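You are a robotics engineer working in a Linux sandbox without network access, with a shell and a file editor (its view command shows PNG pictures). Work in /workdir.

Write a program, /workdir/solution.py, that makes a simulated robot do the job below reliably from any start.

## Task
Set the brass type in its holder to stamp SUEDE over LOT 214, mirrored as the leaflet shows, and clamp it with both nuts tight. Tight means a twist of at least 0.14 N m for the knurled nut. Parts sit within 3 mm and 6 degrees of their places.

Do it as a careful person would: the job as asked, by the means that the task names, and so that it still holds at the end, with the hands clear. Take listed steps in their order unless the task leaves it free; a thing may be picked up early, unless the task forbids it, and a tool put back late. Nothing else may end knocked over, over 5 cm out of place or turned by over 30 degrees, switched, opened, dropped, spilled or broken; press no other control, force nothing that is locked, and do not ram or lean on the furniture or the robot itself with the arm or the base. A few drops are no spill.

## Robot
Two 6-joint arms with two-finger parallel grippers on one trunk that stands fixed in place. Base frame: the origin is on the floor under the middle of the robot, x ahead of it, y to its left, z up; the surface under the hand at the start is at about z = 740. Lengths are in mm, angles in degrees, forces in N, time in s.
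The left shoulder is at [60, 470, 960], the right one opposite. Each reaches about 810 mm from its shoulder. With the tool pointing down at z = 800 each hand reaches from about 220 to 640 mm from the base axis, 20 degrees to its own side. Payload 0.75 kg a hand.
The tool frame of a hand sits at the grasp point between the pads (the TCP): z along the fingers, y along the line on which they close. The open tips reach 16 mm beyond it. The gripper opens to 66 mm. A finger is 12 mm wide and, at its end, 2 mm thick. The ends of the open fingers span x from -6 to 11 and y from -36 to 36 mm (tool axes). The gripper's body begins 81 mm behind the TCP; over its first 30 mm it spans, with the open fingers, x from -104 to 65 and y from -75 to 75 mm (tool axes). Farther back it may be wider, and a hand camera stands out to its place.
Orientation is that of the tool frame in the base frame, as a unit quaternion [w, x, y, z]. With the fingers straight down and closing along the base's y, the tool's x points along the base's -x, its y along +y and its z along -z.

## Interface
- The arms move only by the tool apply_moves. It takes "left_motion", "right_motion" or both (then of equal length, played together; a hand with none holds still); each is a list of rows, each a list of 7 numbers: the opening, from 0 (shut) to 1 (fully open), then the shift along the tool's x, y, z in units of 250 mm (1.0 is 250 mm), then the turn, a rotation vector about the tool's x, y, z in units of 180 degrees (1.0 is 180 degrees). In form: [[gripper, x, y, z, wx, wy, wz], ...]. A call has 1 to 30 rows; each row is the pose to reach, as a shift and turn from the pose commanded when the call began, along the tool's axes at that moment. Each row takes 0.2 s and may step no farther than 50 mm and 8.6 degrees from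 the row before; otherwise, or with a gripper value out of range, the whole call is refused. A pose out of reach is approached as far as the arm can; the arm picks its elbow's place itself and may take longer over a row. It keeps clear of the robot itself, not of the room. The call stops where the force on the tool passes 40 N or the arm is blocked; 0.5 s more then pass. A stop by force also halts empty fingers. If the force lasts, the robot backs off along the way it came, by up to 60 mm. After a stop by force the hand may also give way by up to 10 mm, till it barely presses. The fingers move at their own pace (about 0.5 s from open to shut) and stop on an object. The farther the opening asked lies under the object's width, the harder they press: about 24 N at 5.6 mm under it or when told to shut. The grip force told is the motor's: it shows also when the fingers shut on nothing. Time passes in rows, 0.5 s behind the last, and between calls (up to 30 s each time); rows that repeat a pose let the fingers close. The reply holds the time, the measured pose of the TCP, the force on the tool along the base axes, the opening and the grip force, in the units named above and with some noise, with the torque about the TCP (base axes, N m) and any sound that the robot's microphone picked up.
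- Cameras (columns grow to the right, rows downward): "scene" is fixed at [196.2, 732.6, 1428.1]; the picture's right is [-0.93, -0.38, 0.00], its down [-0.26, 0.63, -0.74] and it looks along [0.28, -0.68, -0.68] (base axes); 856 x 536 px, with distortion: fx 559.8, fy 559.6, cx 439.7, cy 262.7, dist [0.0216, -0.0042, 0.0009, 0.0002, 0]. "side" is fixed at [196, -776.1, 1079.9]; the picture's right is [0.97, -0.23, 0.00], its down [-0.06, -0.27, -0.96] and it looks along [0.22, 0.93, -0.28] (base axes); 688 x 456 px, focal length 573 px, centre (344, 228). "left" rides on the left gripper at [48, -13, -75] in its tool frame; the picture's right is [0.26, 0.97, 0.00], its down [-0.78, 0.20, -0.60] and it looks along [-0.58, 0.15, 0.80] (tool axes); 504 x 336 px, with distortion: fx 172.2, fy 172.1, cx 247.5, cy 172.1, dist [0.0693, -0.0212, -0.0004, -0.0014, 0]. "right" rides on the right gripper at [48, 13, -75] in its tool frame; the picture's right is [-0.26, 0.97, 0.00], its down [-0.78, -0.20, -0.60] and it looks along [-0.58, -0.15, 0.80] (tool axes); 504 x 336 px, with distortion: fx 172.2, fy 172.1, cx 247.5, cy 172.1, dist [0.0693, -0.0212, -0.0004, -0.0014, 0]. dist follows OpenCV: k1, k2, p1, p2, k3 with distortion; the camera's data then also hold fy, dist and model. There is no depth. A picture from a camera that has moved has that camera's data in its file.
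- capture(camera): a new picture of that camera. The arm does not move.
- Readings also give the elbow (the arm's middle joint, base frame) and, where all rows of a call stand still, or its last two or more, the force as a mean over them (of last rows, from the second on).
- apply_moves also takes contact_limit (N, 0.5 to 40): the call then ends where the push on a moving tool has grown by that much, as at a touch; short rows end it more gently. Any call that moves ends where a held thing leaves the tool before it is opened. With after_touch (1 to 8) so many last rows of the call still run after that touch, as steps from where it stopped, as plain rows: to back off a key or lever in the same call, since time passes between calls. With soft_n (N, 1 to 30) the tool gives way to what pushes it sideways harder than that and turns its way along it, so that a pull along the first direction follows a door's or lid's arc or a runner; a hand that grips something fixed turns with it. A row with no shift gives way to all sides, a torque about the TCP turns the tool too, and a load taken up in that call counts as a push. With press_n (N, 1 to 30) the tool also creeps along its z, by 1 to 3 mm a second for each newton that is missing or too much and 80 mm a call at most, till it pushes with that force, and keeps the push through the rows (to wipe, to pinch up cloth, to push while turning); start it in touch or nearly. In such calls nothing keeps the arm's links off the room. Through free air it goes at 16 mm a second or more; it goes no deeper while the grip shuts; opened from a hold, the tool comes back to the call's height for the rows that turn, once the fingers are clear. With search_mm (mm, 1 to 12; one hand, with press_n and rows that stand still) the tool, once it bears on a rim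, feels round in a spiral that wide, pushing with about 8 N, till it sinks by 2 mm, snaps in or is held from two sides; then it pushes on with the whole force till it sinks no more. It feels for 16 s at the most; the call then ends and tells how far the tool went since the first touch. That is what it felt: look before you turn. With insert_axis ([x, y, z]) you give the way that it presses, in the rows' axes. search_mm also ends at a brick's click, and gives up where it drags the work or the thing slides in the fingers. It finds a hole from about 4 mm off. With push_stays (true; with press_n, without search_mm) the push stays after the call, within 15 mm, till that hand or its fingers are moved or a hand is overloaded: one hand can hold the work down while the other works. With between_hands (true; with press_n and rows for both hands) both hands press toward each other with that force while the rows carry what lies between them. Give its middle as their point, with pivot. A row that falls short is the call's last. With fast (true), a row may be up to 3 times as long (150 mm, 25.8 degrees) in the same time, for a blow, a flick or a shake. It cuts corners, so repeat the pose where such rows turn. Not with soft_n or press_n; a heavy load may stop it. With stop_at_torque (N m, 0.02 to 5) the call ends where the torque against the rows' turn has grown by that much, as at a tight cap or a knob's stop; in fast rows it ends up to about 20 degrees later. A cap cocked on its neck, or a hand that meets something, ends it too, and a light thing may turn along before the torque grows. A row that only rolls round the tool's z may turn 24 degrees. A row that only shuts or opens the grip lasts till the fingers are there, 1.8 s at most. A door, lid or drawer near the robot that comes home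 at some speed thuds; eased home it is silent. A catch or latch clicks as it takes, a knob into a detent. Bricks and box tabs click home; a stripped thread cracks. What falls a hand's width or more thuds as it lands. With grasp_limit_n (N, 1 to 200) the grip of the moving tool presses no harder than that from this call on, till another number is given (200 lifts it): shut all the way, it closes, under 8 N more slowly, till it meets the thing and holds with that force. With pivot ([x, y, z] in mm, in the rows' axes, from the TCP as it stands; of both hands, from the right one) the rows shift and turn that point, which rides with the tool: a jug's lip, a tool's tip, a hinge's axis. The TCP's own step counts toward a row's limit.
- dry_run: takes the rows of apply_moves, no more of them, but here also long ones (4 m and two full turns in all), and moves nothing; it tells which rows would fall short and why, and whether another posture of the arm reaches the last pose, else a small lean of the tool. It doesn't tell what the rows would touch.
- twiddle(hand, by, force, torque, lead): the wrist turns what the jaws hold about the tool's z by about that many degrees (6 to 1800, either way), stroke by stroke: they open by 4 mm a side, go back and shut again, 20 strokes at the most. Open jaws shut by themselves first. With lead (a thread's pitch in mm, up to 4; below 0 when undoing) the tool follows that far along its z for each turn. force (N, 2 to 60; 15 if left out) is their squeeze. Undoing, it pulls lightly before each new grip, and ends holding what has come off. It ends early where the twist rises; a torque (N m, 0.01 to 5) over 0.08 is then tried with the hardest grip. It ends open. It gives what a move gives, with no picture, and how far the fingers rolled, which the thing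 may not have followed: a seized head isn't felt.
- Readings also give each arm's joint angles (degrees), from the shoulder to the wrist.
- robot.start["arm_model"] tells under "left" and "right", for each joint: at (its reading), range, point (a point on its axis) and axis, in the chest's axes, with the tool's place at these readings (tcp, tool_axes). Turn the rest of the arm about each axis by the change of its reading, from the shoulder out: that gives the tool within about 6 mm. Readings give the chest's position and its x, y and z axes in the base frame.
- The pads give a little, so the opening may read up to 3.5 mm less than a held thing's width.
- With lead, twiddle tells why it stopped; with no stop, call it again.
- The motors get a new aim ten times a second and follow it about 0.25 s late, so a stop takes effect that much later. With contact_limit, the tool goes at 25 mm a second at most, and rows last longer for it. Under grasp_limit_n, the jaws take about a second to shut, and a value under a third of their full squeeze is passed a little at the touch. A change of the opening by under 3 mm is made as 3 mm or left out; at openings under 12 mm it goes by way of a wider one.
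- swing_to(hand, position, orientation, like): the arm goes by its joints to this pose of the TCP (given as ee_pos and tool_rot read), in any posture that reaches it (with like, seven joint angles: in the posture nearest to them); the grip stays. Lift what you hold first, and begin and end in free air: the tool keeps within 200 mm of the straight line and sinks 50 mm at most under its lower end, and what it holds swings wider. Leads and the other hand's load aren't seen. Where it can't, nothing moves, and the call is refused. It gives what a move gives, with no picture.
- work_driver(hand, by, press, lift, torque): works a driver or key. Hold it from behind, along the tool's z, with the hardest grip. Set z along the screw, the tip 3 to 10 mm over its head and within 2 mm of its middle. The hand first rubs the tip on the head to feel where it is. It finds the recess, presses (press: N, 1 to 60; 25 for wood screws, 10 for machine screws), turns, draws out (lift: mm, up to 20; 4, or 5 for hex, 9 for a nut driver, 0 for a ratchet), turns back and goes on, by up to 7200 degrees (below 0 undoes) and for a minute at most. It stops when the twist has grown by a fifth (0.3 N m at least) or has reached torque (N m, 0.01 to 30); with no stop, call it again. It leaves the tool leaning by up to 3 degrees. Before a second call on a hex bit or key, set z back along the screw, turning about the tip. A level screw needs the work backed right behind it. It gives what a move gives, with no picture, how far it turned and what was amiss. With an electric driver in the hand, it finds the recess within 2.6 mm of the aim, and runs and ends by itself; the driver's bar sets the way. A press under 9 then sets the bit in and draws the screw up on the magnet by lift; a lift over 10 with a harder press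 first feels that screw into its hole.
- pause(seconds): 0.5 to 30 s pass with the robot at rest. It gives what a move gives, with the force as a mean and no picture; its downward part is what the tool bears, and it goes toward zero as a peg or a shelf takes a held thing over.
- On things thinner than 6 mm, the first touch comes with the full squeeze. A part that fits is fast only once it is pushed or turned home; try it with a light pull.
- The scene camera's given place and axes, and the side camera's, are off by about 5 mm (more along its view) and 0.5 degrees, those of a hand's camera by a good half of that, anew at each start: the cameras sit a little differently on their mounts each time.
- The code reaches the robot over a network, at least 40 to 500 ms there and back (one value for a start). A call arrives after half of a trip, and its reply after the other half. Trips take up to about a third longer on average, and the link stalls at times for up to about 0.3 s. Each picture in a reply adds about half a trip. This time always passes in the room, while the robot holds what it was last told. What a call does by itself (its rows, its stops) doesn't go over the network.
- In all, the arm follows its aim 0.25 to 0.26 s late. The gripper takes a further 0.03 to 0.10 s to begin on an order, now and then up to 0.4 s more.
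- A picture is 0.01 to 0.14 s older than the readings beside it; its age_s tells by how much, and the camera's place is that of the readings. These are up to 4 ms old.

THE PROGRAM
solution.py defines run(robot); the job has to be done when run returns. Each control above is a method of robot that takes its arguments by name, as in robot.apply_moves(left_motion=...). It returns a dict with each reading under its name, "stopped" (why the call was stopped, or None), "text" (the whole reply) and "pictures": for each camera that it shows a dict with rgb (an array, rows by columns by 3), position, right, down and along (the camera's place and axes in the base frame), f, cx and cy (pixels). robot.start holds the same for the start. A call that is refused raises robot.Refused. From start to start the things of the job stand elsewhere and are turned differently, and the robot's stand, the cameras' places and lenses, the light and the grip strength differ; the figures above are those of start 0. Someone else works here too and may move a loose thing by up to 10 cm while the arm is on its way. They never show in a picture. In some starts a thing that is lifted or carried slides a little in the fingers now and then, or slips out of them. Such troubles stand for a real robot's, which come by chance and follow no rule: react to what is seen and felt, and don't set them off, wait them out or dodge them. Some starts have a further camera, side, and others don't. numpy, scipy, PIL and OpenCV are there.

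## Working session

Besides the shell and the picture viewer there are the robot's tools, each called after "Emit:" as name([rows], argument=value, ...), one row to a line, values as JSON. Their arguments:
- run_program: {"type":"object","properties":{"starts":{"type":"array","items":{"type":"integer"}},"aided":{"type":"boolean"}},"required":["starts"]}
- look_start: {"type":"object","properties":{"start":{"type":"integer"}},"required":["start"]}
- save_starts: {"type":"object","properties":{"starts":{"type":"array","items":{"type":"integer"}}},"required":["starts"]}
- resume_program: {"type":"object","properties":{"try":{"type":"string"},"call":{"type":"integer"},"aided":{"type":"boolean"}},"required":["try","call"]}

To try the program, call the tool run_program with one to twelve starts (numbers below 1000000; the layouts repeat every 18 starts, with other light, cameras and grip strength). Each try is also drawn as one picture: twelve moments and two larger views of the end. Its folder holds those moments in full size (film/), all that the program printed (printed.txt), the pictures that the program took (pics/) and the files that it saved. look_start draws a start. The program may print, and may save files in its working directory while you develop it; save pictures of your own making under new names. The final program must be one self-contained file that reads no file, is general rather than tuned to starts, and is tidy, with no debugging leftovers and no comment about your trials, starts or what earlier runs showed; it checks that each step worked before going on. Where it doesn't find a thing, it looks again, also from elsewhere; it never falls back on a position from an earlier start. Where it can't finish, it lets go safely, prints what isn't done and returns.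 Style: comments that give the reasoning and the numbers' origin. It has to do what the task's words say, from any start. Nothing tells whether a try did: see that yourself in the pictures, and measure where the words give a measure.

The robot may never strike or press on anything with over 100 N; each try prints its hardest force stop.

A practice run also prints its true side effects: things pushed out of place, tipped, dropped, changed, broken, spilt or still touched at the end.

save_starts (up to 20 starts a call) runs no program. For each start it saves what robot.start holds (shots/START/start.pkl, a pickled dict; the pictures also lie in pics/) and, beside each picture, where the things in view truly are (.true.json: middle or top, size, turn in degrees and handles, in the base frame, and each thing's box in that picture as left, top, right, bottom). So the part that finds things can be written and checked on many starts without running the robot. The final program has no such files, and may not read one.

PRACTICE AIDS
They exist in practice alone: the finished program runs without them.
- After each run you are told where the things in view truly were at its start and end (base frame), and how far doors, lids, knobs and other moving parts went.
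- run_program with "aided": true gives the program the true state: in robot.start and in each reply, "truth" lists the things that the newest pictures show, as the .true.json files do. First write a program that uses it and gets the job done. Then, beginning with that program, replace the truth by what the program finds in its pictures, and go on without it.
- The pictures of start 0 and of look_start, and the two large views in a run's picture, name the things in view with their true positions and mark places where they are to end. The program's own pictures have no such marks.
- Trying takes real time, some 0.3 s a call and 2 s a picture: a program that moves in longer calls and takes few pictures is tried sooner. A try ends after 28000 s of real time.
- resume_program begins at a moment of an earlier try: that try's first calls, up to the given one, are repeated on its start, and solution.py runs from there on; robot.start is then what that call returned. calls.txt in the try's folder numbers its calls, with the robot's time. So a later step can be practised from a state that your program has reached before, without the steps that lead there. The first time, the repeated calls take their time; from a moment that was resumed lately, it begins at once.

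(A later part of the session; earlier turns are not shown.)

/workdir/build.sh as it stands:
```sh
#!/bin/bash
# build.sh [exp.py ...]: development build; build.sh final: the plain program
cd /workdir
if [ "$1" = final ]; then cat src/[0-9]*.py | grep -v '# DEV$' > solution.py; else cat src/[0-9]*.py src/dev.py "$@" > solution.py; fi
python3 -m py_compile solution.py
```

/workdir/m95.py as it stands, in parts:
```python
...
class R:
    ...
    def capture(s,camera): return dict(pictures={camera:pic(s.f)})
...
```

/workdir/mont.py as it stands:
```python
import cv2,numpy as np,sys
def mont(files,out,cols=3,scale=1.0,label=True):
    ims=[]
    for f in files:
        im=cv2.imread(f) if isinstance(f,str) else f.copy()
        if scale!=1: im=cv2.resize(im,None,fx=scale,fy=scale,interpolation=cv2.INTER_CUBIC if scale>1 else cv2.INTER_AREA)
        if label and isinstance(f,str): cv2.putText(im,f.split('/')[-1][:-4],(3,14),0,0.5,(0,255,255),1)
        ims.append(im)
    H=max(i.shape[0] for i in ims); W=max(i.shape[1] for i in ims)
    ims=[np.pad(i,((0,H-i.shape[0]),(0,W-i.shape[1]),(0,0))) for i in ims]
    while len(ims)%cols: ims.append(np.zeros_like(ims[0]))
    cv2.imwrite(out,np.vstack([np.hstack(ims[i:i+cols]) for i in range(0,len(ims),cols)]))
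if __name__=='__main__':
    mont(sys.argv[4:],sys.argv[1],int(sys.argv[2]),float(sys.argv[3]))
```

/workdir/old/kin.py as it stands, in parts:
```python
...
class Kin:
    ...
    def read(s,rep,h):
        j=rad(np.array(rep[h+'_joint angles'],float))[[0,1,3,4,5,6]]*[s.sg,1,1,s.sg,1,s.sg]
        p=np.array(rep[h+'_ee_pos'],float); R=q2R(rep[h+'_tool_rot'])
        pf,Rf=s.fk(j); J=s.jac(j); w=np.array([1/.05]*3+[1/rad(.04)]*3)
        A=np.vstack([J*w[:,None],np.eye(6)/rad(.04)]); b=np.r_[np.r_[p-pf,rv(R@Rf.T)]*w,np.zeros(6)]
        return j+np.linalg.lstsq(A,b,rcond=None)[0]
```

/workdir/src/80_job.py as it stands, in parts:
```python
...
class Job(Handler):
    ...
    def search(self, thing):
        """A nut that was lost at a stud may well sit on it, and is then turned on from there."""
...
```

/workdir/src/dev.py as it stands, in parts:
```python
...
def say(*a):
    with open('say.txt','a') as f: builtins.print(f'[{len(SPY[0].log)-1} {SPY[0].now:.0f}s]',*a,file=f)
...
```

Emit:
run_program(starts=[168,169,170,171,172,173])

```text
start 168: the program ran to its end; ended at 2129 s after 1079 calls; force stops 0; side effects: none; picture: runs/083_start168/film.png
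truly, at the start (base frame, mm): type holder middle [456.0, 72.0, 759.0], turned -93.0 degrees; brass type middle [387.0, -168.0, 750.0], turned 172.0 degrees; brass type middle [576.0, 215.0, 753.0], turned -82.0 degrees; brass type middle [337.0, 18.0, 753.0], turned 2.0 degrees; brass type middle [355.0, 282.0, 753.0], turned -43.0 degrees; brass type middle [351.0, 124.0, 753.0], turned 61.0 degrees; brass type middle [538.0, 70.0, 753.0], turned -154.0 degrees; brass type middle [348.0, 221.0, 753.0], turned 113.0 degrees; brass type middle [618.0, -189.0, 753.0], turned 23.0 degrees; spacer block middle [629.0, 410.0, 750.0], turned -42.0 degrees; brass type middle [624.0, 268.0, 753.0], turned 122.0 degrees; brass type middle [568.0, -176.0, 753.0], turned -49.0 degrees; brass type middle [346.0, -253.0, 753.0], turned -66.0 degrees; clamp bar middle [604.0, 57.0, 758.0], turned -94.0 degrees; knurled nut middle [452.0, 211.0, 750.0], turned -166.0 degrees; knurled nut middle [598.0, -121.0, 744.0], turned 124.0 degrees
truly, at the end (base frame, mm): type holder middle [453.0, 70.0, 759.0], turned -95.0 degrees; brass type middle [472.0, 27.0, 769.0], turned -95.0 degrees; brass type middle [474.0, 47.0, 769.0], turned -95.0 degrees; brass type middle [476.0, 67.0, 769.0], turned -95.0 degrees; brass type middle [478.0, 88.0, 769.0], turned -95.0 degrees; brass type middle [479.0, 109.0, 769.0], turned -95.0 degrees; brass type middle [433.0, 28.0, 769.0], turned -95.0 degrees; brass type middle [435.0, 44.0, 769.0], turned -95.0 degrees; brass type middle [436.0, 61.0, 769.0], turned -95.0 degrees; brass type middle [438.0, 86.0, 769.0], turned -95.0 degrees; brass type middle [440.0, 99.0, 769.0], turned 85.0 degrees; brass type middle [440.0, 114.0, 769.0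], turned -95.0 degrees; clamp bar middle [457.0, 71.0, 767.0], turned -95.0 degrees; knurled nut middle [463.0, 152.0, 774.0], turned 103.0 degrees; knurled nut middle [449.0, -12.0, 774.0], turned 135.0 degrees; green swatch middle [372.0, -455.0, 758.0], turned -90.0 degrees

start 169: the program ran to its end; ended at 1426 s after 760 calls; force stops 0; side effects: none; picture: runs/083_start169/film.png
truly, at the start (base frame, mm): type holder middle [400.0, 200.0, 759.0], turned -1.0 degrees; brass type middle [460.0, -117.0, 763.0], turned 144.0 degrees; brass type middle [578.0, 447.0, 753.0], turned 154.0 degrees; brass type middle [439.0, 108.0, 753.0], turned 5.0 degrees; brass type middle [329.0, 399.0, 753.0], turned 31.0 degrees; brass type middle [515.0, 412.0, 753.0], turned 93.0 degrees; brass type middle [557.0, -18.0, 753.0], turned -129.0 degrees; brass type middle [564.0, 331.0, 753.0], turned -107.0 degrees; brass type middle [492.0, 113.0, 753.0], turned 168.0 degrees; spacer block middle [474.0, 408.0, 760.0], turned -143.0 degrees; brass type middle [524.0, 281.0, 753.0], turned 43.0 degrees; brass type middle [467.0, 63.0, 753.0], turned -77.0 degrees; brass type middle [330.0, -167.0, 753.0], turned -152.0 degrees; clamp bar middle [552.0, 151.0, 758.0], turned -90.0 degrees; knurled nut middle [631.0, 488.0, 744.0], turned 89.0 degrees; knurled nut middle [509.0, -153.0, 744.0], turned 176.0 degrees
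truly, at the end (base frame, mm): type holder middle [400.0, 199.0, 759.0], turned -1.0 degrees; brass type middle [442.0, 221.0, 769.0], turned -1.0 degrees; brass type middle [422.0, 221.0, 769.0], turned -1.0 degrees; brass type middle [360.0, 223.0, 769.0], turned -1.0 degrees; brass type middle [381.0, 222.0, 769.0], turned -1.0 degrees; brass type middle [401.0, 222.0, 769.0], turned -1.0 degrees; brass type middle [444.0, 182.0, 769.0], turned -1.0 degrees; brass type middle [427.0, 182.0, 769.0], turned -1.0 degrees; brass type middle [410.0, 182.0, 769.0], turned -1.0 degrees; spacer block middle [398.0, 183.0, 766.0], turned 179.0 degrees; brass type middle [386.0, 183.0, 769.0], turned -1.0 degrees; brass type middle [372.0, 183.0, 769.0], turned -1.0 degrees; brass type middle [358.0, 184.0, 769.0], turned -1.0 degrees; clamp bar middle [401.0, 202.0, 767.0], turned -1.0 degrees; knurled nut middle [482.0, 201.0, 774.0], turned 21.0 degrees; knurled nut middle [318.0, 204.0, 774.0], turned -162.0 degrees

start 170: the program ran to its end; ended at 4261 s after 1887 calls; force stops 0; side effects: none; picture: runs/083_start170/film.png
truly, at the start (base frame, mm): type holder middle [390.0, 48.0, 759.0], turned 1.0 degrees; brass type middle [616.0, -196.0, 753.0], turned 2.0 degrees; brass type middle [317.0, 451.0, 753.0], turned 171.0 degrees; brass type middle [295.0, 164.0, 753.0], turned 12.0 degrees; brass type middle [546.0, 303.0, 753.0], turned 44.0 degrees; brass type middle [306.0, 319.0, 753.0], turned -174.0 degrees; brass type middle [379.0, -230.0, 763.0], turned 109.0 degrees; brass type middle [444.0, 430.0, 753.0], turned -161.0 degrees; brass type middle [385.0, -75.0, 763.0], turned -135.0 degrees; spacer block middle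 [357.0, 227.0, 744.0], turned 143.0 degrees; brass type middle [306.0, 209.0, 753.0], turned 140.0 degrees; brass type middle [471.0, -43.0, 753.0], turned 126.0 degrees; brass type middle [466.0, -122.0, 753.0], turned 93.0 degrees; clamp bar middle [541.0, 89.0, 758.0], turned -95.0 degrees; knurled nut middle [351.0, 124.0, 744.0], turned 165.0 degrees; knurled nut middle [560.0, -224.0, 744.0], turned 68.0 degrees
truly, at the end (base frame, mm): type holder middle [391.0, 48.0, 759.0], turned 1.0 degrees; brass type middle [432.0, 71.0, 769.0], turned 1.0 degrees; brass type middle [412.0, 70.0, 769.0], turned 1.0 degrees; brass type middle [350.0, 70.0, 769.0], turned 1.0 degrees; brass type middle [370.0, 70.0, 769.0], turned 1.0 degrees; brass type middle [391.0, 70.0, 769.0], turned 1.0 degrees; brass type middle [435.0, 31.0, 769.0], turned 0.0 degrees; brass type middle [418.0, 31.0, 769.0], turned 0.0 degrees; brass type middle [401.0, 31.0, 769.0], turned 0.0 degrees; spacer block middle [389.0, 31.0, 766.0], turned 1.0 degrees; brass type middle [377.0, 31.0, 769.0], turned 1.0 degrees; brass type middle [363.0, 31.0, 769.0], turned 1.0 degrees; brass type middle [349.0, 30.0, 769.0], turned 1.0 degrees; clamp bar middle [391.0, 51.0, 767.0], turned -179.0 degrees; knurled nut middle [174.0, 13.0, 50.0], turned 121.0 degrees; knurled nut middle [473.0, 51.0, 774.0], turned 169.0 degrees
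Not done: tightening the second nut (the nut cannot be taken where it lies).

start 171: the program ran to its end; ended at 1556 s after 749 calls; force stops 0; side effects: none; picture: runs/083_start171/film.png
truly, at the start (base frame, mm): type holder middle [369.0, 76.0, 759.0], turned -99.0 degrees; brass type middle [336.0, -232.0, 753.0], turned -13.0 degrees; brass type middle [496.0, 358.0, 753.0], turned 56.0 degrees; brass type middle [489.0, 81.0, 753.0], turned 109.0 degrees; brass type middle [286.0, 295.0, 753.0], turned -76.0 degrees; brass type middle [333.0, 234.0, 753.0], turned -116.0 degrees; brass type middle [403.0, -135.0, 763.0], turned 126.0 degrees; brass type middle [554.0, 205.0, 753.0], turned -174.0 degrees; brass type middle [551.0, -149.0, 753.0], turned -150.0 degrees; spacer block middle [556.0, 325.0, 750.0], turned 149.0 degrees; brass type middle [284.0, 405.0, 753.0], turned -85.0 degrees; brass type middle [291.0, -218.0, 753.0], turned 176.0 degrees; brass type middle [612.0, -180.0, 753.0], turned 111.0 degrees; clamp bar middle [555.0, 62.0, 758.0], turned -97.0 degrees; knurled nut middle [332.0, 297.0, 744.0], turned -20.0 degrees; knurled nut middle [318.0, -103.0, 744.0], turned 46.0 degrees
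truly, at the end (base frame, mm): type holder middle [370.0, 76.0, 759.0], turned -99.0 degrees; brass type middle [386.0, 32.0, 769.0], turned -99.0 degrees; brass type middle [389.0, 52.0, 769.0], turned -99.0 degrees; brass type middle [399.0, 113.0, 769.0], turned -99.0 degrees; brass type middle [395.0, 93.0, 769.0], turned -99.0 degrees; brass type middle [392.0, 72.0, 769.0], turned -99.0 degrees; brass type middle [347.0, 35.0, 769.0], turned -99.0 degrees; brass type middle [350.0, 51.0, 769.0], turned 81.0 degrees; brass type middle [352.0, 68.0, 769.0], turned -99.0 degrees; spacer block middle [354.0, 81.0, 766.0], turned 81.0 degrees; brass type middle [356.0, 93.0, 769.0], turned -99.0 degrees; brass type middle [358.0, 106.0, 769.0], turned 81.0 degrees; brass type middle [360.0, 120.0, 769.0], turned -99.0 degrees; clamp bar middle [373.0, 76.0, 767.0], turned -99.0 degrees; knurled nut middle [385.0, 157.0, 774.0], turned -175.0 degrees; knurled nut middle [361.0, -5.0, 774.0], turned 115.0 degrees

start 172: the program ran to its end; ended at 1702 s after 891 calls; force stops 0; side effects: none; picture: runs/083_start172/film.png
truly, at the start (base frame, mm): type holder middle [437.0, 184.0, 759.0], turned -174.0 degrees; brass type middle [618.0, -171.0, 753.0], turned 45.0 degrees; brass type middle [350.0, 423.0, 753.0], turned 108.0 degrees; brass type middle [502.0, 55.0, 753.0], turned 83.0 degrees; brass type middle [577.0, 331.0, 753.0], turned -161.0 degrees; brass type middle [408.0, 37.0, 753.0], turned 0.0 degrees; brass type middle [572.0, -89.0, 753.0], turned 65.0 degrees; brass type middle [566.0, 255.0, 753.0], turned -82.0 degrees; brass type middle [481.0, -188.0, 763.0], turned 148.0 degrees; spacer block middle [394.0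, 84.0, 750.0], turned -41.0 degrees; brass type middle [379.0, 332.0, 753.0], turned -5.0 degrees; brass type middle [617.0, -42.0, 753.0], turned -77.0 degrees; brass type middle [459.0, -2.0, 748.0], turned 101.0 degrees; clamp bar middle [593.0, 123.0, 758.0], turned -100.0 degrees; knurled nut middle [624.0, 403.0, 744.0], turned 143.0 degrees; knurled nut middle [359.0, -5.0, 744.0], turned -1.0 degrees
truly, at the end (base frame, mm): type holder middle [438.0, 184.0, 759.0], turned -174.0 degrees; brass type middle [398.0, 157.0, 769.0], turned -174.0 degrees; brass type middle [419.0, 159.0, 769.0], turned -174.0 degrees; brass type middle [481.0, 165.0, 769.0], turned -175.0 degrees; brass type middle [460.0, 163.0, 769.0], turned -174.0 degrees; brass type middle [439.0, 161.0, 769.0], turned -174.0 degrees; brass type middle [392.0, 196.0, 769.0], turned -174.0 degrees; brass type middle [409.0, 198.0, 769.0], turned -174.0 degrees; brass type middle [426.0, 199.0, 769.0], turned -174.0 degrees; spacer block middle [438.0, 200.0, 766.0], turned 6.0 degrees; brass type middle [450.0, 202.0, 769.0], turned -174.0 degrees; brass type middle [464.0, 203.0, 769.0], turned 6.0 degrees; brass type middle [478.0, 204.0, 769.0], turned -174.0 degrees; clamp bar middle [438.0, 181.0, 767.0], turned -174.0 degrees; knurled nut middle [520.0, 188.0, 774.0], turned -119.0 degrees; knurled nut middle [356.0, 173.0, 774.0], turned 145.0 degrees

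start 173: the program ran to its end; ended at 1537 s after 803 calls; force stops 0; side effects: none; picture: runs/083_start173/film.png
truly, at the start (base frame, mm): type holder middle [419.0, 87.0, 759.0], turned -174.0 degrees; brass type middle [413.0, 182.0, 753.0], turned 6.0 degrees; brass type middle [577.0, 282.0, 753.0], turned -160.0 degrees; brass type middle [504.0, -168.0, 753.0], turned -91.0 degrees; brass type middle [550.0, 452.0, 751.0], turned -45.0 degrees; brass type middle [446.0, 343.0, 763.0], turned 113.0 degrees; brass type middle [543.0, -42.0, 753.0], turned 107.0 degrees; brass type middle [602.0, 400.0, 753.0], turned 11.0 degrees; brass type middle [401.0, -46.0, 763.0], turned -79.0 degrees; spacer block middle [382.0, 232.0, 750.0], turned 172.0 degrees; brass type middle [633.0, 345.0, 753.0], turned 38.0 degrees; brass type middle [332.0, -52.0, 753.0], turned 7.0 degrees; brass type middle [497.0, 217.0, 753.0], turned -119.0 degrees; clamp bar middle [576.0, 137.0, 758.0], turned -83.0 degrees; knurled nut middle [369.0, 462.0, 744.0], turned -52.0 degrees; knurled nut middle [586.0, -107.0, 744.0], turned 148.0 degrees
truly, at the end (base frame, mm): type holder middle [419.0, 87.0, 759.0], turned -174.0 degrees; brass type middle [380.0, 60.0, 769.0], turned -174.0 degrees; brass type middle [400.0, 62.0, 769.0], turned -174.0 degrees; brass type middle [420.0, 65.0, 769.0], turned -174.0 degrees; brass type middle [441.0, 67.0, 769.0], turned -174.0 degrees; brass type middle [462.0, 69.0, 769.0], turned -174.0 degrees; brass type middle [373.0, 99.0, 769.0], turned -174.0 degrees; brass type middle [389.0, 101.0, 769.0], turned -174.0 degrees; brass type middle [406.0, 103.0, 769.0], turned -174.0 degrees; spacer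 block middle [419.0, 104.0, 766.0], turned 6.0 degrees; brass type middle [431.0, 105.0, 769.0], turned -174.0 degrees; brass type middle [445.0, 107.0, 769.0], turned 6.0 degrees; brass type middle [459.0, 108.0, 769.0], turned -174.0 degrees; clamp bar middle [419.0, 84.0, 767.0], turned 7.0 degrees; knurled nut middle [501.0, 93.0, 774.0], turned 16.0 degrees; knurled nut middle [338.0, 75.0, 774.0], turned -104.0 degrees
```

```bash
cd /workdir; cat endpics.py pc.py; for s in 168 169 170 171 172 173; do echo $s $(grep -c swing_to runs/083_start$s/calls.txt) $(grep swing_to runs/083_start$s/calls.txt | awk '{printf "%s@%d ",$1,$2}'); done; ls runs/083_start170 runs/083_start168/film
```

```text
exec(open('/workdir/lib.py').read())
ims=[]
for run in sys.argv[1:]:
    V=raw_views(run); V=V[len(V)//3:]
    def q(v):
        g=v.classes['gold']>128; g[215:]=0
        return g.sum()*(v.classes['blue'][:200]>128).sum()**0.3*(-v.T[2,2])**6
    late=V[-len(V)//3:]; v=max(late,key=q); ys,xs=np.nonzero(v.classes['gold'][:215]>128)
    cx,cy=int(np.median(xs)),int(np.median(ys)); x0,y0=np.clip(cx-120,0,504-240),np.clip(cy-80,0,336-160)
    im=cv2.resize(bgr(v.rgb[y0:y0+160,x0:x0+240]),None,fx=1.7,fy=1.7,interpolation=cv2.INTER_CUBIC); cv2.putText(im,f'{run} {v.n}',(3,14),0,.5,(0,255,255)); ims.append(im)
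mont(ims,'tmp.png',3)
# usage: pc.py RUN a b [cols scale]: montage of the pictures of calls a..b of a run without log
import sys,glob
from mont import mont
import cv2
def files_of(run):
    caps=[int(l.split()[0]) for l in open(f'/workdir/runs/{run}/calls.txt') if 'capture' in l]
    files=sorted(glob.glob(f'/workdir/runs/{run}/pics/*.png'),key=lambda s:int(s.split('/')[-1].split('_')[0]))
    return dict(zip(caps[::-1],files[::-1]))
if __name__=='__main__':
    run,a,b=sys.argv[1],int(sys.argv[2]),int(sys.argv[3]); F=files_of(run); ims=[]
    for c in sorted(F):
        if a<=c<=b:
            im=cv2.imread(F[c]); im=(255*(im/255)**0.7).astype('uint8'); cv2.putText(im,f'{c} {F[c].split("/")[-1]}',(3,14),0,0.5,(0,255,255),1); ims.append(im)
    mont(ims,'/workdir/tmp.png',int(sys.argv[4]) if len(sys.argv)>4 else 3,float(sys.argv[5]) if len(sys.argv)>5 else 1)
168 7 1@0 2@1 160@393 516@1129 522@1142 791@1682 1078@2125
169 4 1@0 2@1 106@251 759@1423
170 11 1@0 2@1 360@804 713@1492 941@2034 1109@2435 1270@2804 1444@3197 1579@3528 1774@3986 1886@4256
171 3 1@0 2@2 748@1550
172 6 1@0 2@1 267@557 564@1195 571@1214 890@1699
173 3 1@0 2@1 802@1533
runs/083_start168/film:
00_0s.png
01_55s.png
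02_127s.png
03_211s.png
04_336s.png
05_541s.png
06_745s.png
07_966s.png
08_1195s.png
09_1481s.png
10_1824s.png
11_2129s.png

runs/083_start170:
calls.txt
film
film.png
pics
printed.txt
solution.py
```

View /workdir/runs/083_start170/film.png

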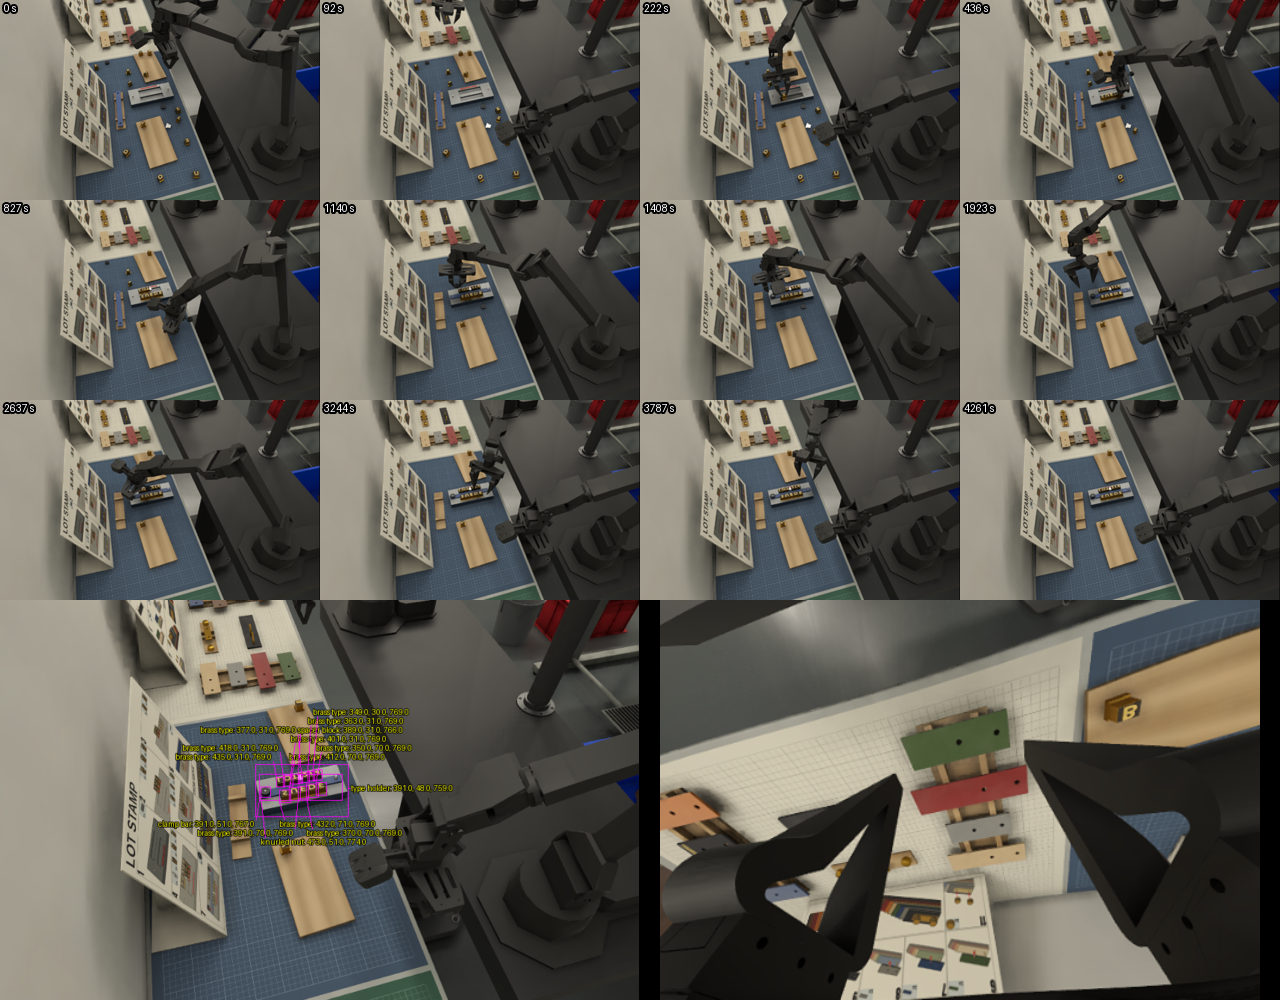

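```bash
cd /workdir && sed -n '686,718p' runs/083_start170/calls.txt | tr '\n' ';'; python3 pc.py 083_start170 690 722 3 0.9
```

```text
686 1442.6 s apply_moves;687 1442.9 s capture;688 1445.5 s apply_moves;689 1445.8 s capture;690 1448.4 s apply_moves;691 1450.8 s apply_moves;692 1452.4 s apply_moves;693 1454.8 s apply_moves;694 1457.2 s apply_moves;695 1459.6 s apply_moves;696 1462.0 s apply_moves;697 1464.4 s apply_moves;698 1466.2 s apply_moves;699 1468.6 s apply_moves;700 1471.0 s apply_moves;701 1473.4 s apply_moves;702 1475.8 s apply_moves;703 1477.4 s apply_moves;704 1479.3 s apply_moves;705 1481.1 s apply_moves;706 1482.7 s apply_moves;707 1484.1 s apply_moves;708 1485.9 s apply_moves;709 1487.8 s apply_moves;710 1489.5 s apply_moves;711 1489.8 s capture;712 1491.6 s apply_moves;713 1492.6 s swing_to;714 1495.0 s apply_moves;715 1495.2 s capture;716 1497.6 s apply_moves;717 1497.9 s capture;718 1503.2 s apply_moves;
```

View /workdir/tmp.png

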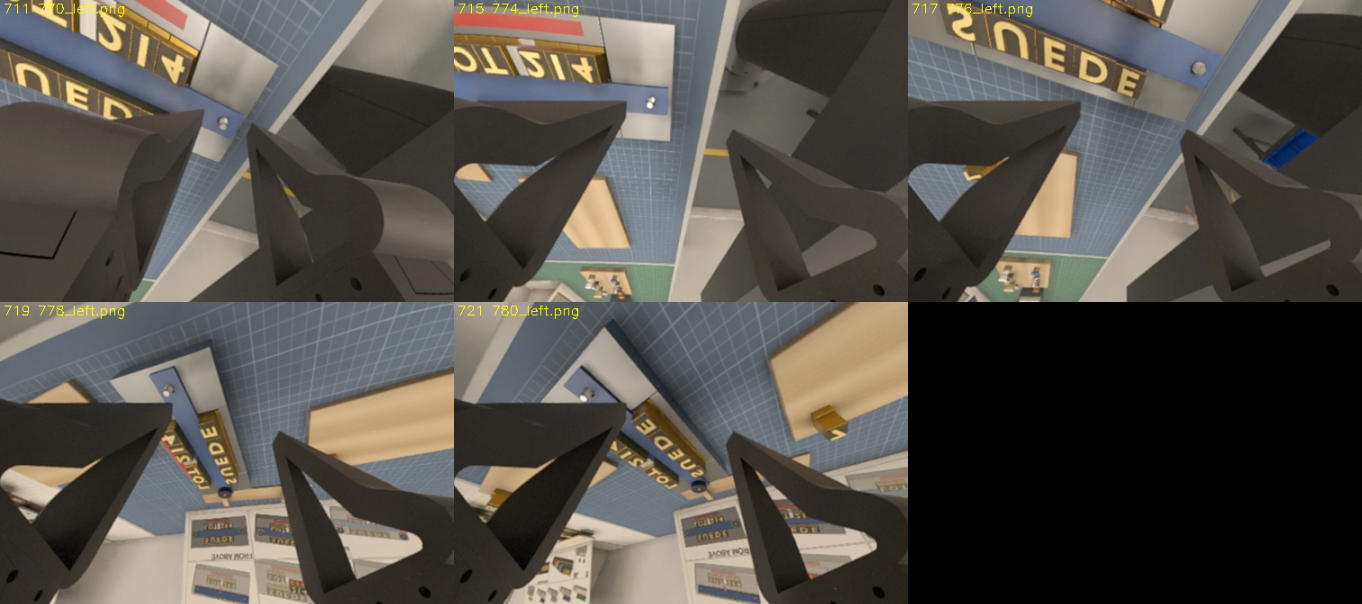

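```bash
cd /workdir && sed -n '668,686p' runs/083_start170/calls.txt | tr '\n' ';'; python3 pc.py 083_start170 670 690 2 1.3; head -c 600 runs/083_start170/calls.txt
```

```text
668 1402.3 s apply_moves;669 1403.2 s apply_moves;670 1404.2 s apply_moves;671 1406.0 s apply_moves;672 1407.8 s apply_moves;673 1410.0 s apply_moves;674 1410.2 s capture;675 1416.8 s apply_moves;676 1417.1 s capture;677 1422.9 s apply_moves;678 1423.2 s capture;679 1429.0 s apply_moves;680 1429.3 s capture;681 1432.5 s apply_moves;682 1434.9 s apply_moves;683 1436.7 s apply_moves;684 1437.0 s capture;685 1439.8 s apply_moves;686 1442.6 s apply_moves;1 0.9 s swing_to
2 1.9 s swing_to
3 4.7 s apply_moves
4 8.1 s apply_moves
5 8.3 s capture
6 11.5 s apply_moves
7 11.8 s capture
8 16.2 s apply_moves
9 16.5 s capture
10 21.1 s apply_moves
11 21.3 s capture
12 23.5 s apply_moves
13 23.8 s capture
14 27.6 s apply_moves
15 27.8 s capture
16 30.0 s apply_moves
17 30.3 s capture
18 35.7 s apply_moves
19 35.9 s capture
20 39.3 s apply_moves
21 39.6 s capture
22 45.4 s apply_moves
23 47.9 s apply_moves
24 48.2 s capture
25 51.2 s apply_moves
26 51.4 s capture
27 55.8 s apply_moves
28 56.1 s capture
29 60.6 s apply_moves
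30 61.0 s capture
31 63.1 s ap
```

View /workdir/tmp.png

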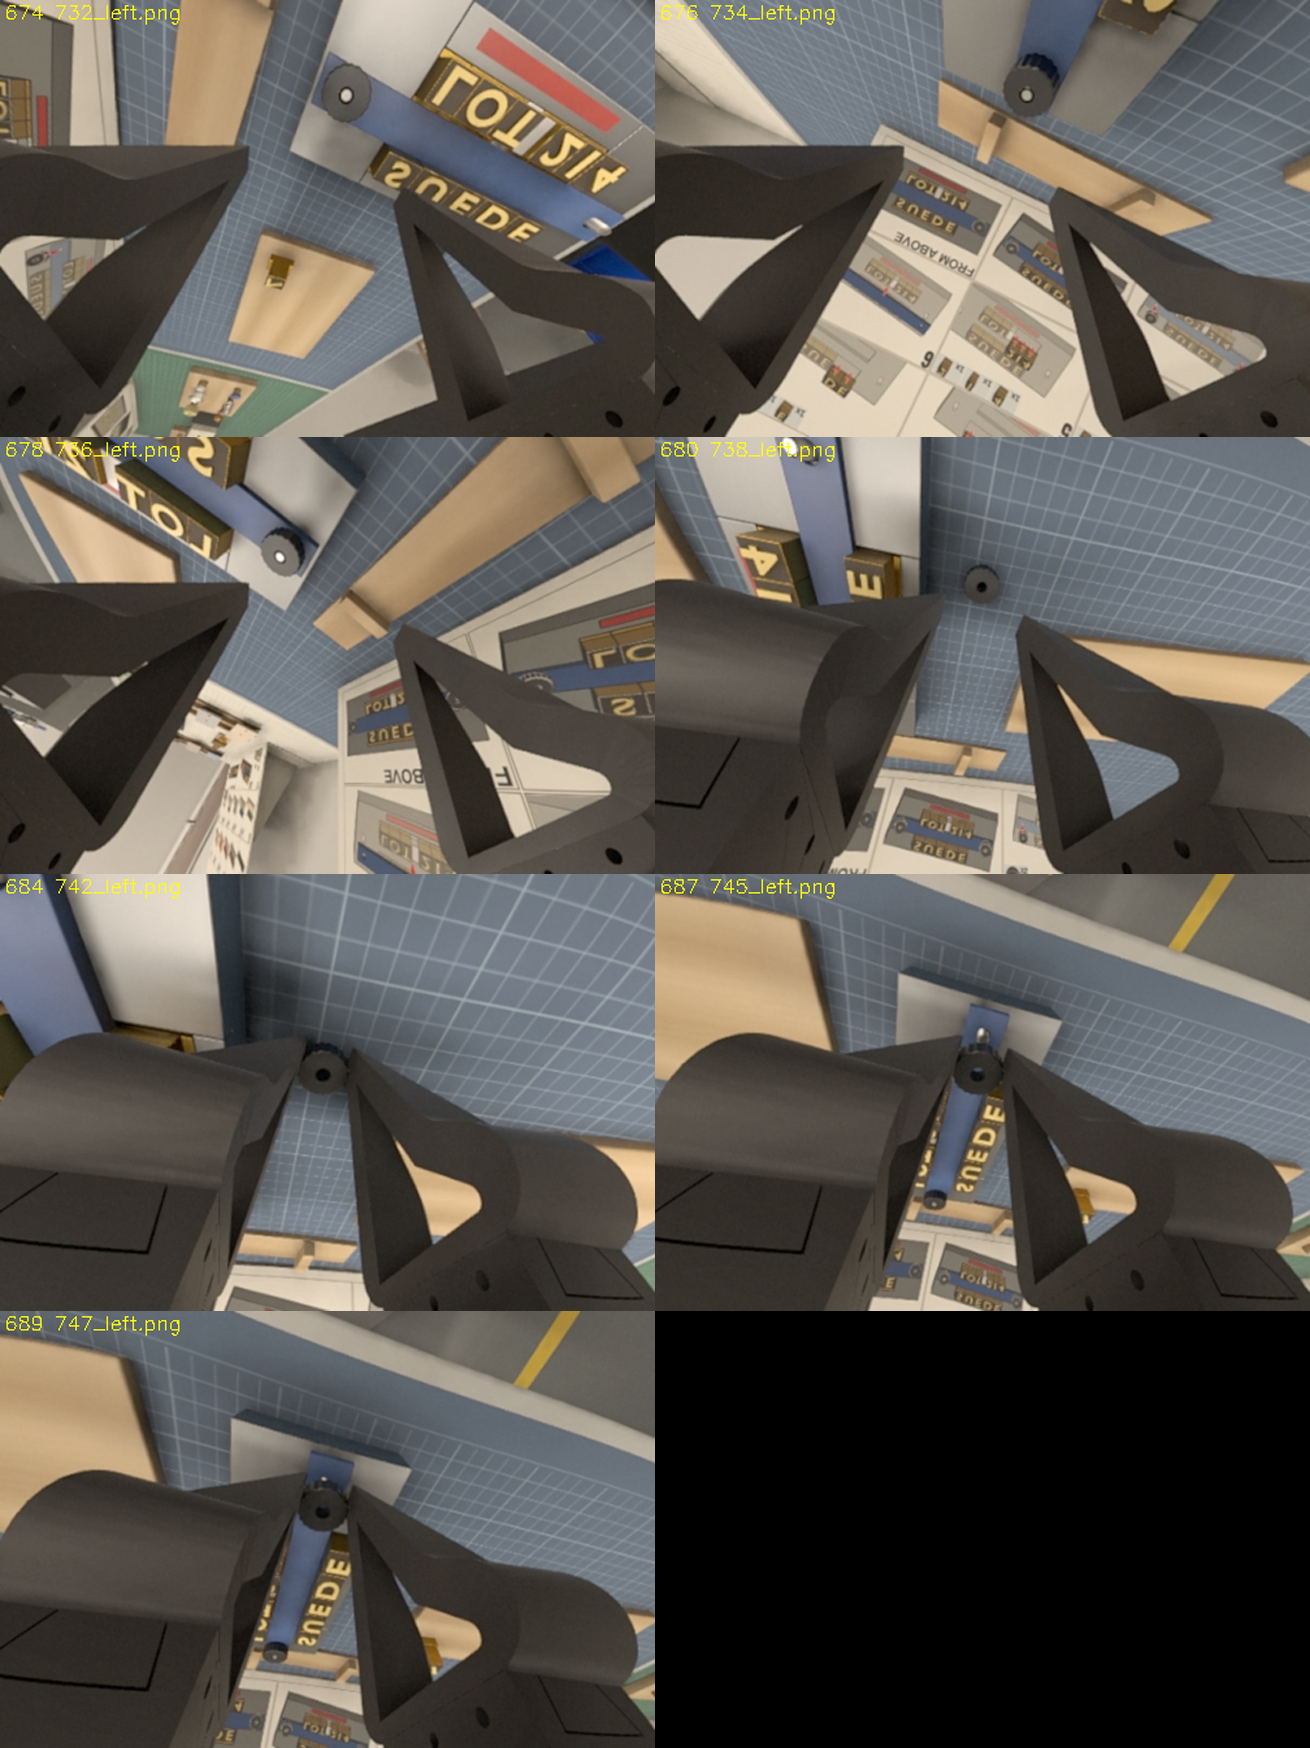

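```bash
cd /workdir && cat > m121.py <<'E'
import re,glob
n=0
for f in sorted(glob.glob('runs/0[5-8]*/say.txt')):
    S=open(f).read().splitlines(); 
    for k,l in enumerate(S):
        if ' load nut' in l:
            j=k+1; L=[]
            while j<len(S) and ('holder' in S[j] or 'force stop' in S[j]): j+=1
            while j<len(S) and re.search(r'\]   over \[|force stop',S[j]):
                m=re.search(r'over \[(.*)\] down \[(.*)\]',S[j]); j+=1
                if m: L.append([float(x) for x in m[2].split()])
            if not L or (j<len(S) and ('slide' in S[j] or 'load' in S[j])): continue
            nxt=next((s for s in S[j:] if '  nut ' in s or 'TROUBLE' in s),'')
            nxt=re.sub(r' +',' ',nxt); m=re.search(r'true\[(.*?)\]',l)
            sc=re.search(r'\] (\S+) (true|$)',nxt[12:]); bad='TROUBLE' in nxt or (sc and float(sc[1])<0.25)
            n+=1
            print('BAD' if bad else 'ok ',f[5:-8],'z',[x[2] for x in L],'xy',L[-1][:2],'loadmiss',m and re.sub(r' +',' ',m[1]),nxt[:90] if bad else '')
E
python3 m121.py > m121.txt; wc -l m121.txt; grep BAD m121.txt; grep -v BAD m121.txt | awk '{print}' | sed 's/ok  //' | cut -c1-100 | tail -75
cat > exp47.py <<'E'
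def main(spy):
    def look(tag):
        r=spy.capture(camera='left'); th=r['truth']; th=th['things'] if isinstance(th,dict) else th
        say(tag,[(t['name'][:8],t['centre'],t['yaw'],t['tilt']) for t in th if ('nut' in t['name'] and t['centre'][0]<400) or 'bar' in t['name']])
    r=spy.start; say({k:v for k,v in r.items() if k.startswith('left')}); look('landed')
    for k in range(10):
        r=spy.apply_moves(left_motion=[[0,0,0,0,0,0,15/180],[0,0,0,0,0,0,30/180]]); say(r['left_ee_pos'],r['left_wrist_force'],r['left_finger_gap'],r['stopped'],r['left_joint angles'][-1]); look('spun')
        if r['left_joint angles'][-1]<-150 : break
    spy.apply_moves(left_motion=[[30/66,0,0,0,0,0,0]]*5); look('open')
E
./build.sh exp47.py
```

```text
90 m121.txt
BAD 051_start35 z [2.59, 2.7, 1.98] xy [-0.36, -1.05] loadmiss  0.41 -0.24 -1.22 [705 1508s] TROUBLE the nut does not find its stud
BAD 051_start35 z [2.42, 2.58, 2.44] xy [0.27, -0.66] loadmiss  1.04 0.09 -0.79 [776 1656s] TROUBLE the nut does not find its stud
BAD 052_start6 z [0.86] xy [-0.96, 1.03] loadmiss -0.24 0.25 -2.21 [599 1481s] nut [81.99 -0.12 16.19] 0.11 true[-9.07 -5.11 0.67] yaw -1 tilt 0/90
BAD 059_start57 z [0.52] xy [-1.45, 2.3] loadmiss -0.15 -0.35 -0.41 [609 1350s] nut [82.04 0.07 15.09] 0.11 true[-11.12 -1.99 3.91] yaw 8 tilt 0/47
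051_start15 z [-0.36] xy [-0.07, -0.4] loadmiss  0.24 -0.12 0.03 
051_start16 z [2.27, -0.64] xy [1.55, -0.0] loadmiss -0.61 -0.45 -0.27 
051_start16 z [0.06] xy [-0.12, 0.65] loadmiss  0.36 -0.71 -0.03 
051_start35 z [3.12, -0.19] xy [-0.27, -0.4] loadmiss  1.46 -0.51 0.57 
051_start35 z [2.19, 2.3, -0.6] xy [-0.78, -0.36] loadmiss  0.94 0.25 -0.77 
052_start37 z [-0.35] xy [-0.12, 0.39] loadmiss -0.34 -0.15 0.45 
052_start37 z [-0.93] xy [-0.34, 0.18] loadmiss  0.42 0.09 -0.15 
052_start38 z [2.76, -0.25] xy [1.12, 0.72] loadmiss  0.57 0.21 -0.44 
052_start38 z [2.23, 2.71, 0.32] xy [0.75, -0.89] loadmiss -0.36 -0.27 0.24 
052_start41 z [-0.44] xy [-0.2, -0.57] loadmiss  0.05 -0.57 -0.41 
052_start41 z [0.26] xy [-0.12, 0.04] loadmiss -0.07 -0.32 0.04 
052_start6 z [2.29, -0.71] xy [0.55, -0.91] loadmiss  0.27 0.46 -1.09 
053_start6 z [2.28, -0.73] xy [0.67, 0.01] loadmiss -0.52 -0.59 -0.19 
054_start23 z [-2.33] xy [-0.52, -0.6] loadmiss -0.54 1.07 -1.81 
054_start23 z [2.52, -0.23] xy [-0.06, 0.11] loadmiss  0.58 -0.1 -0.  
054_start36 z [-0.63] xy [-0.06, -0.22] loadmiss -0.28 -0.4 0.62 
054_start36 z [2.36, -0.63] xy [-0.43, 0.26] loadmiss -0.04 0.56 0.01 
054_start39 z [2.61, -0.34] xy [-0.21, -0.86] loadmiss -0.71 -0.18 -0.12 
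054_start39 z [-0.28] xy [0.36, -0.14] loadmiss  1.05 -0.27 -0.42 
054_start42 z [-0.36] xy [1.55, 0.33] loadmiss  0.33 -0.61 -0.2  
054_start42 z [2.48, 2.48, -0.5] xy [-0.69, 1.21] loadmiss  0.8 0.42 -0.1  
054_start53 z [-0.76] xy [-0.43, -0.43] loadmiss  0.67 -0.51 0.03 
054_start53 z [-0.38] xy [-0.34, 0.14] loadmiss  1.4 0.01 -0.06 
055_start55 z [-0.36] xy [0.04, 0.54] loadmiss -1. 0.81 0.72 
055_start55 z [-0.43] xy [-0.35, 0.3] loadmiss 0.69 0.31 0.03 
055_start56 z [2.24, 2.65, 0.08] xy [-0.63, -0.04] loadmiss  0.2 0.14 -0.75 
055_start56 z [-0.24] xy [0.21, -0.44] loadmiss -0.28 1.12 0.46 
055_start62 z [-1.27] xy [-0.17, 0.08] loadmiss  0.25 0.38 -0.37 
055_start62 z [-0.38] xy [-0.67, -0.07] loadmiss -0.51 0.19 -0.35 
055_start64 z [2.42, -0.17] xy [0.55, -0.59] loadmiss -1.56 -0.07 -0.01 
055_start64 z [0.0] xy [-0.49, -0.03] loadmiss -0.27 -0.33 0.62 
055_start67 z [1.98, 1.91, -0.78] xy [0.1, 0.28] loadmiss  0.45 -0.14 -0.31 
055_start67 z [2.19, -0.68] xy [0.44, -0.43] loadmiss  0.62 -0.02 -0.04 
058_start58 z [1.9, 2.58, -0.43] xy [-0.08, 0.35] loadmiss  0.45 0.14 -0.38 
058_start58 z [2.08, -0.02] xy [0.1, 0.43] loadmiss -0.07 -0. 0.59 
058_start61 z [-0.74] xy [0.69, -0.29] loadmiss  0.63 -0.22 -0.41 
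058_start61 z [-0.18] xy [0.43, -0.76] loadmiss -0.47 0.78 -0.11 
058_start63 z [2.64, -0.28] xy [0.26, 1.15] loadmiss -0.06 -0.16 -0.99 
058_start63 z [2.97, 3.01, -0.1] xy [-1.2, 0.57] loadmiss 0.54 0.61 0.85 
058_start65 z [-0.82] xy [0.24, 0.22] loadmiss  1.14 -0.79 -0.34 
058_start65 z [-0.24] xy [-0.63, 0.15] loadmiss  0.68 -0.37 0.67 
058_start66 z [-0.14] xy [-0.36, -0.27] loadmiss -0.37 0.64 0.18 
058_start66 z [1.27, -0.44] xy [-0.48, 0.85] loadmiss  0.65 0.27 -0.02 
058_start82 z [-0.64] xy [-0.31, -0.67] loadmiss -0.8 -0.18 -0.14 
058_start82 z [-0.8] xy [-0.04, -0.29] loadmiss -1.22 -0.55 -0.16 
059_start57 z [2.7, -0.1] xy [1.26, -1.02] loadmiss -0.32 -0.59 -0.75 
059_start57 z [-0.21] xy [0.67, 0.5] loadmiss  1.09 -0.38 0.01 
059_start60 z [2.42, -0.58] xy [1.14, 0.73] loadmiss -0.15 -0.62 -0.5  
059_start60 z [2.2, -0.99] xy [-0.33, -0.13] loadmiss  0.22 0.48 -0.04 
059_start68 z [-0.1] xy [-1.45, 0.81] loadmiss  0.03 -0.16 -0.51 
059_start68 z [0.45] xy [-0.02, 0.22] loadmiss  0.5 -0.63 0.66 
059_start69 z [2.91, -0.32] xy [0.76, 0.6] loadmiss 0.14 0.07 0.12 
059_start69 z [2.14, 1.56, -0.26] xy [0.17, 0.18] loadmiss  0.18 -0.34 -0.06 
059_start70 z [2.57, -0.66] xy [0.56, 1.29] loadmiss  0.18 -0.96 -1.02 
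059_start70 z [2.78, 2.12, -0.03] xy [-0.67, 0.07] loadmiss -0.27 -0.48 -0.12 
059_start71 z [-0.38] xy [0.7, -0.54] loadmiss  0.38 -0.3 0.29 
059_start71 z [-0.2] xy [-1.08, -0.77] loadmiss  0.45 0.2 -0.7  
061_start126 z [-0.23] xy [0.82, 0.18] loadmiss -0.2 -0.92 -0.18 
061_start126 z [-0.42] xy [-0.25, -0.23] loadmiss  0.31 -0.01 0.41 
061_start127 z [-0.91] xy [0.46, -0.52] loadmiss -0.5 9.96 -0.64 
061_start127 z [-0.54] xy [0.23, -0.54] loadmiss -0.33 10.03 -0.  
061_start140 z [2.03, -0.44] xy [-0.56, 0.12] loadmiss  1.03 -0.32 -0.34 
061_start140 z [0.19] xy [0.75, -0.25] loadmiss  0.31 -0.09 0.88 
082_start1007 z [1.89, -0.42] xy [-0.21, -0.41] loadmiss  1.22 -1.04 -0.35 
082_start1007 z [-0.3] xy [-1.02, -1.05] loadmiss  0.64 -0.47 -0.94 
082_start1011 z [-0.88] xy [0.68, -1.23] loadmiss  0.32 0.08 -1.11 
082_start1011 z [-0.68] xy [0.74, 0.9] loadmiss  0.78 -0.09 0.08 
082_start1013 z [0.1] xy [0.59, -0.59] loadmiss 0.63 0.56 0.03 
082_start1013 z [-0.4] xy [0.62, 0.75] loadmiss  1.28 -0.08 0.54 
082_start1014 z [2.74, -0.17] xy [0.91, 0.47] loadmiss  0.51 -0.07 -0.41 
082_start1014 z [-0.59] xy [-0.1, 0.35] loadmiss  0.71 -0.31 0.05 
082_start1016 z [-0.58] xy [0.33, -0.28] loadmiss -0.61 -0.22 0.23 
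082_start1016 z [-0.48] xy [-0.23, 0.9] loadmiss -0.68 0.17 -0.77 
082_start1020 z [-0.5] xy [-0.33, -0.02] loadmiss 0.55 0.13 0.16 
082_start1020 z [2.9, -0.04] xy [0.03, 0.42] loadmiss 0.57 1.17 0.5  
```

Emit:
resume_program(try="083_start170", call=703, aided=true)

```text
start 170: the program ran to its end; ended at 1491 s after 17 calls; force stops 0; side effects: none; picture: runs/084_start170/film.png
truly, at the start (base frame, mm): type holder middle [390.0, 48.0, 759.0], turned 1.0 degrees; brass type middle [616.0, -196.0, 753.0], turned 2.0 degrees; brass type middle [317.0, 451.0, 753.0], turned 171.0 degrees; brass type middle [295.0, 164.0, 753.0], turned 12.0 degrees; brass type middle [546.0, 303.0, 753.0], turned 44.0 degrees; brass type middle [306.0, 319.0, 753.0], turned -174.0 degrees; brass type middle [379.0, -230.0, 763.0], turned 109.0 degrees; brass type middle [444.0, 430.0, 753.0], turned -161.0 degrees; brass type middle [385.0, -75.0, 763.0], turned -135.0 degrees; spacer block middle [357.0, 227.0, 744.0], turned 143.0 degrees; brass type middle [306.0, 209.0, 753.0], turned 140.0 degrees; brass type middle [471.0, -43.0, 753.0], turned 126.0 degrees; brass type middle [466.0, -122.0, 753.0], turned 93.0 degrees; clamp bar middle [541.0, 89.0, 758.0], turned -95.0 degrees; knurled nut middle [351.0, 124.0, 744.0], turned 165.0 degrees; knurled nut middle [560.0, -224.0, 744.0], turned 68.0 degrees
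truly, at the end (base frame, mm): type holder middle [391.0, 48.0, 759.0], turned 1.0 degrees; brass type middle [432.0, 71.0, 769.0], turned 1.0 degrees; brass type middle [412.0, 70.0, 769.0], turned 1.0 degrees; brass type middle [350.0, 70.0, 769.0], turned 1.0 degrees; brass type middle [371.0, 70.0, 769.0], turned 1.0 degrees; brass type middle [391.0, 70.0, 769.0], turned 1.0 degrees; brass type middle [435.0, 31.0, 769.0], turned 0.0 degrees; brass type middle [418.0, 31.0, 769.0], turned 0.0 degrees; brass type middle [401.0, 31.0, 769.0], turned 0.0 degrees; spacer block middle [389.0, 31.0, 766.0], turned 1.0 degrees; brass type middle [377.0, 31.0, 769.0], turned 1.0 degrees; brass type middle [363.0, 31.0, 769.0], turned 1.0 degrees; brass type middle [349.0, 30.0, 769.0], turned 1.0 degrees; clamp bar middle [391.0, 51.0, 767.0], turned -179.0 degrees; knurled nut middle [289.0, -15.0, 750.0], turned -31.0 degrees; knurled nut middle [473.0, 51.0, 774.0], turned 169.0 degrees
```

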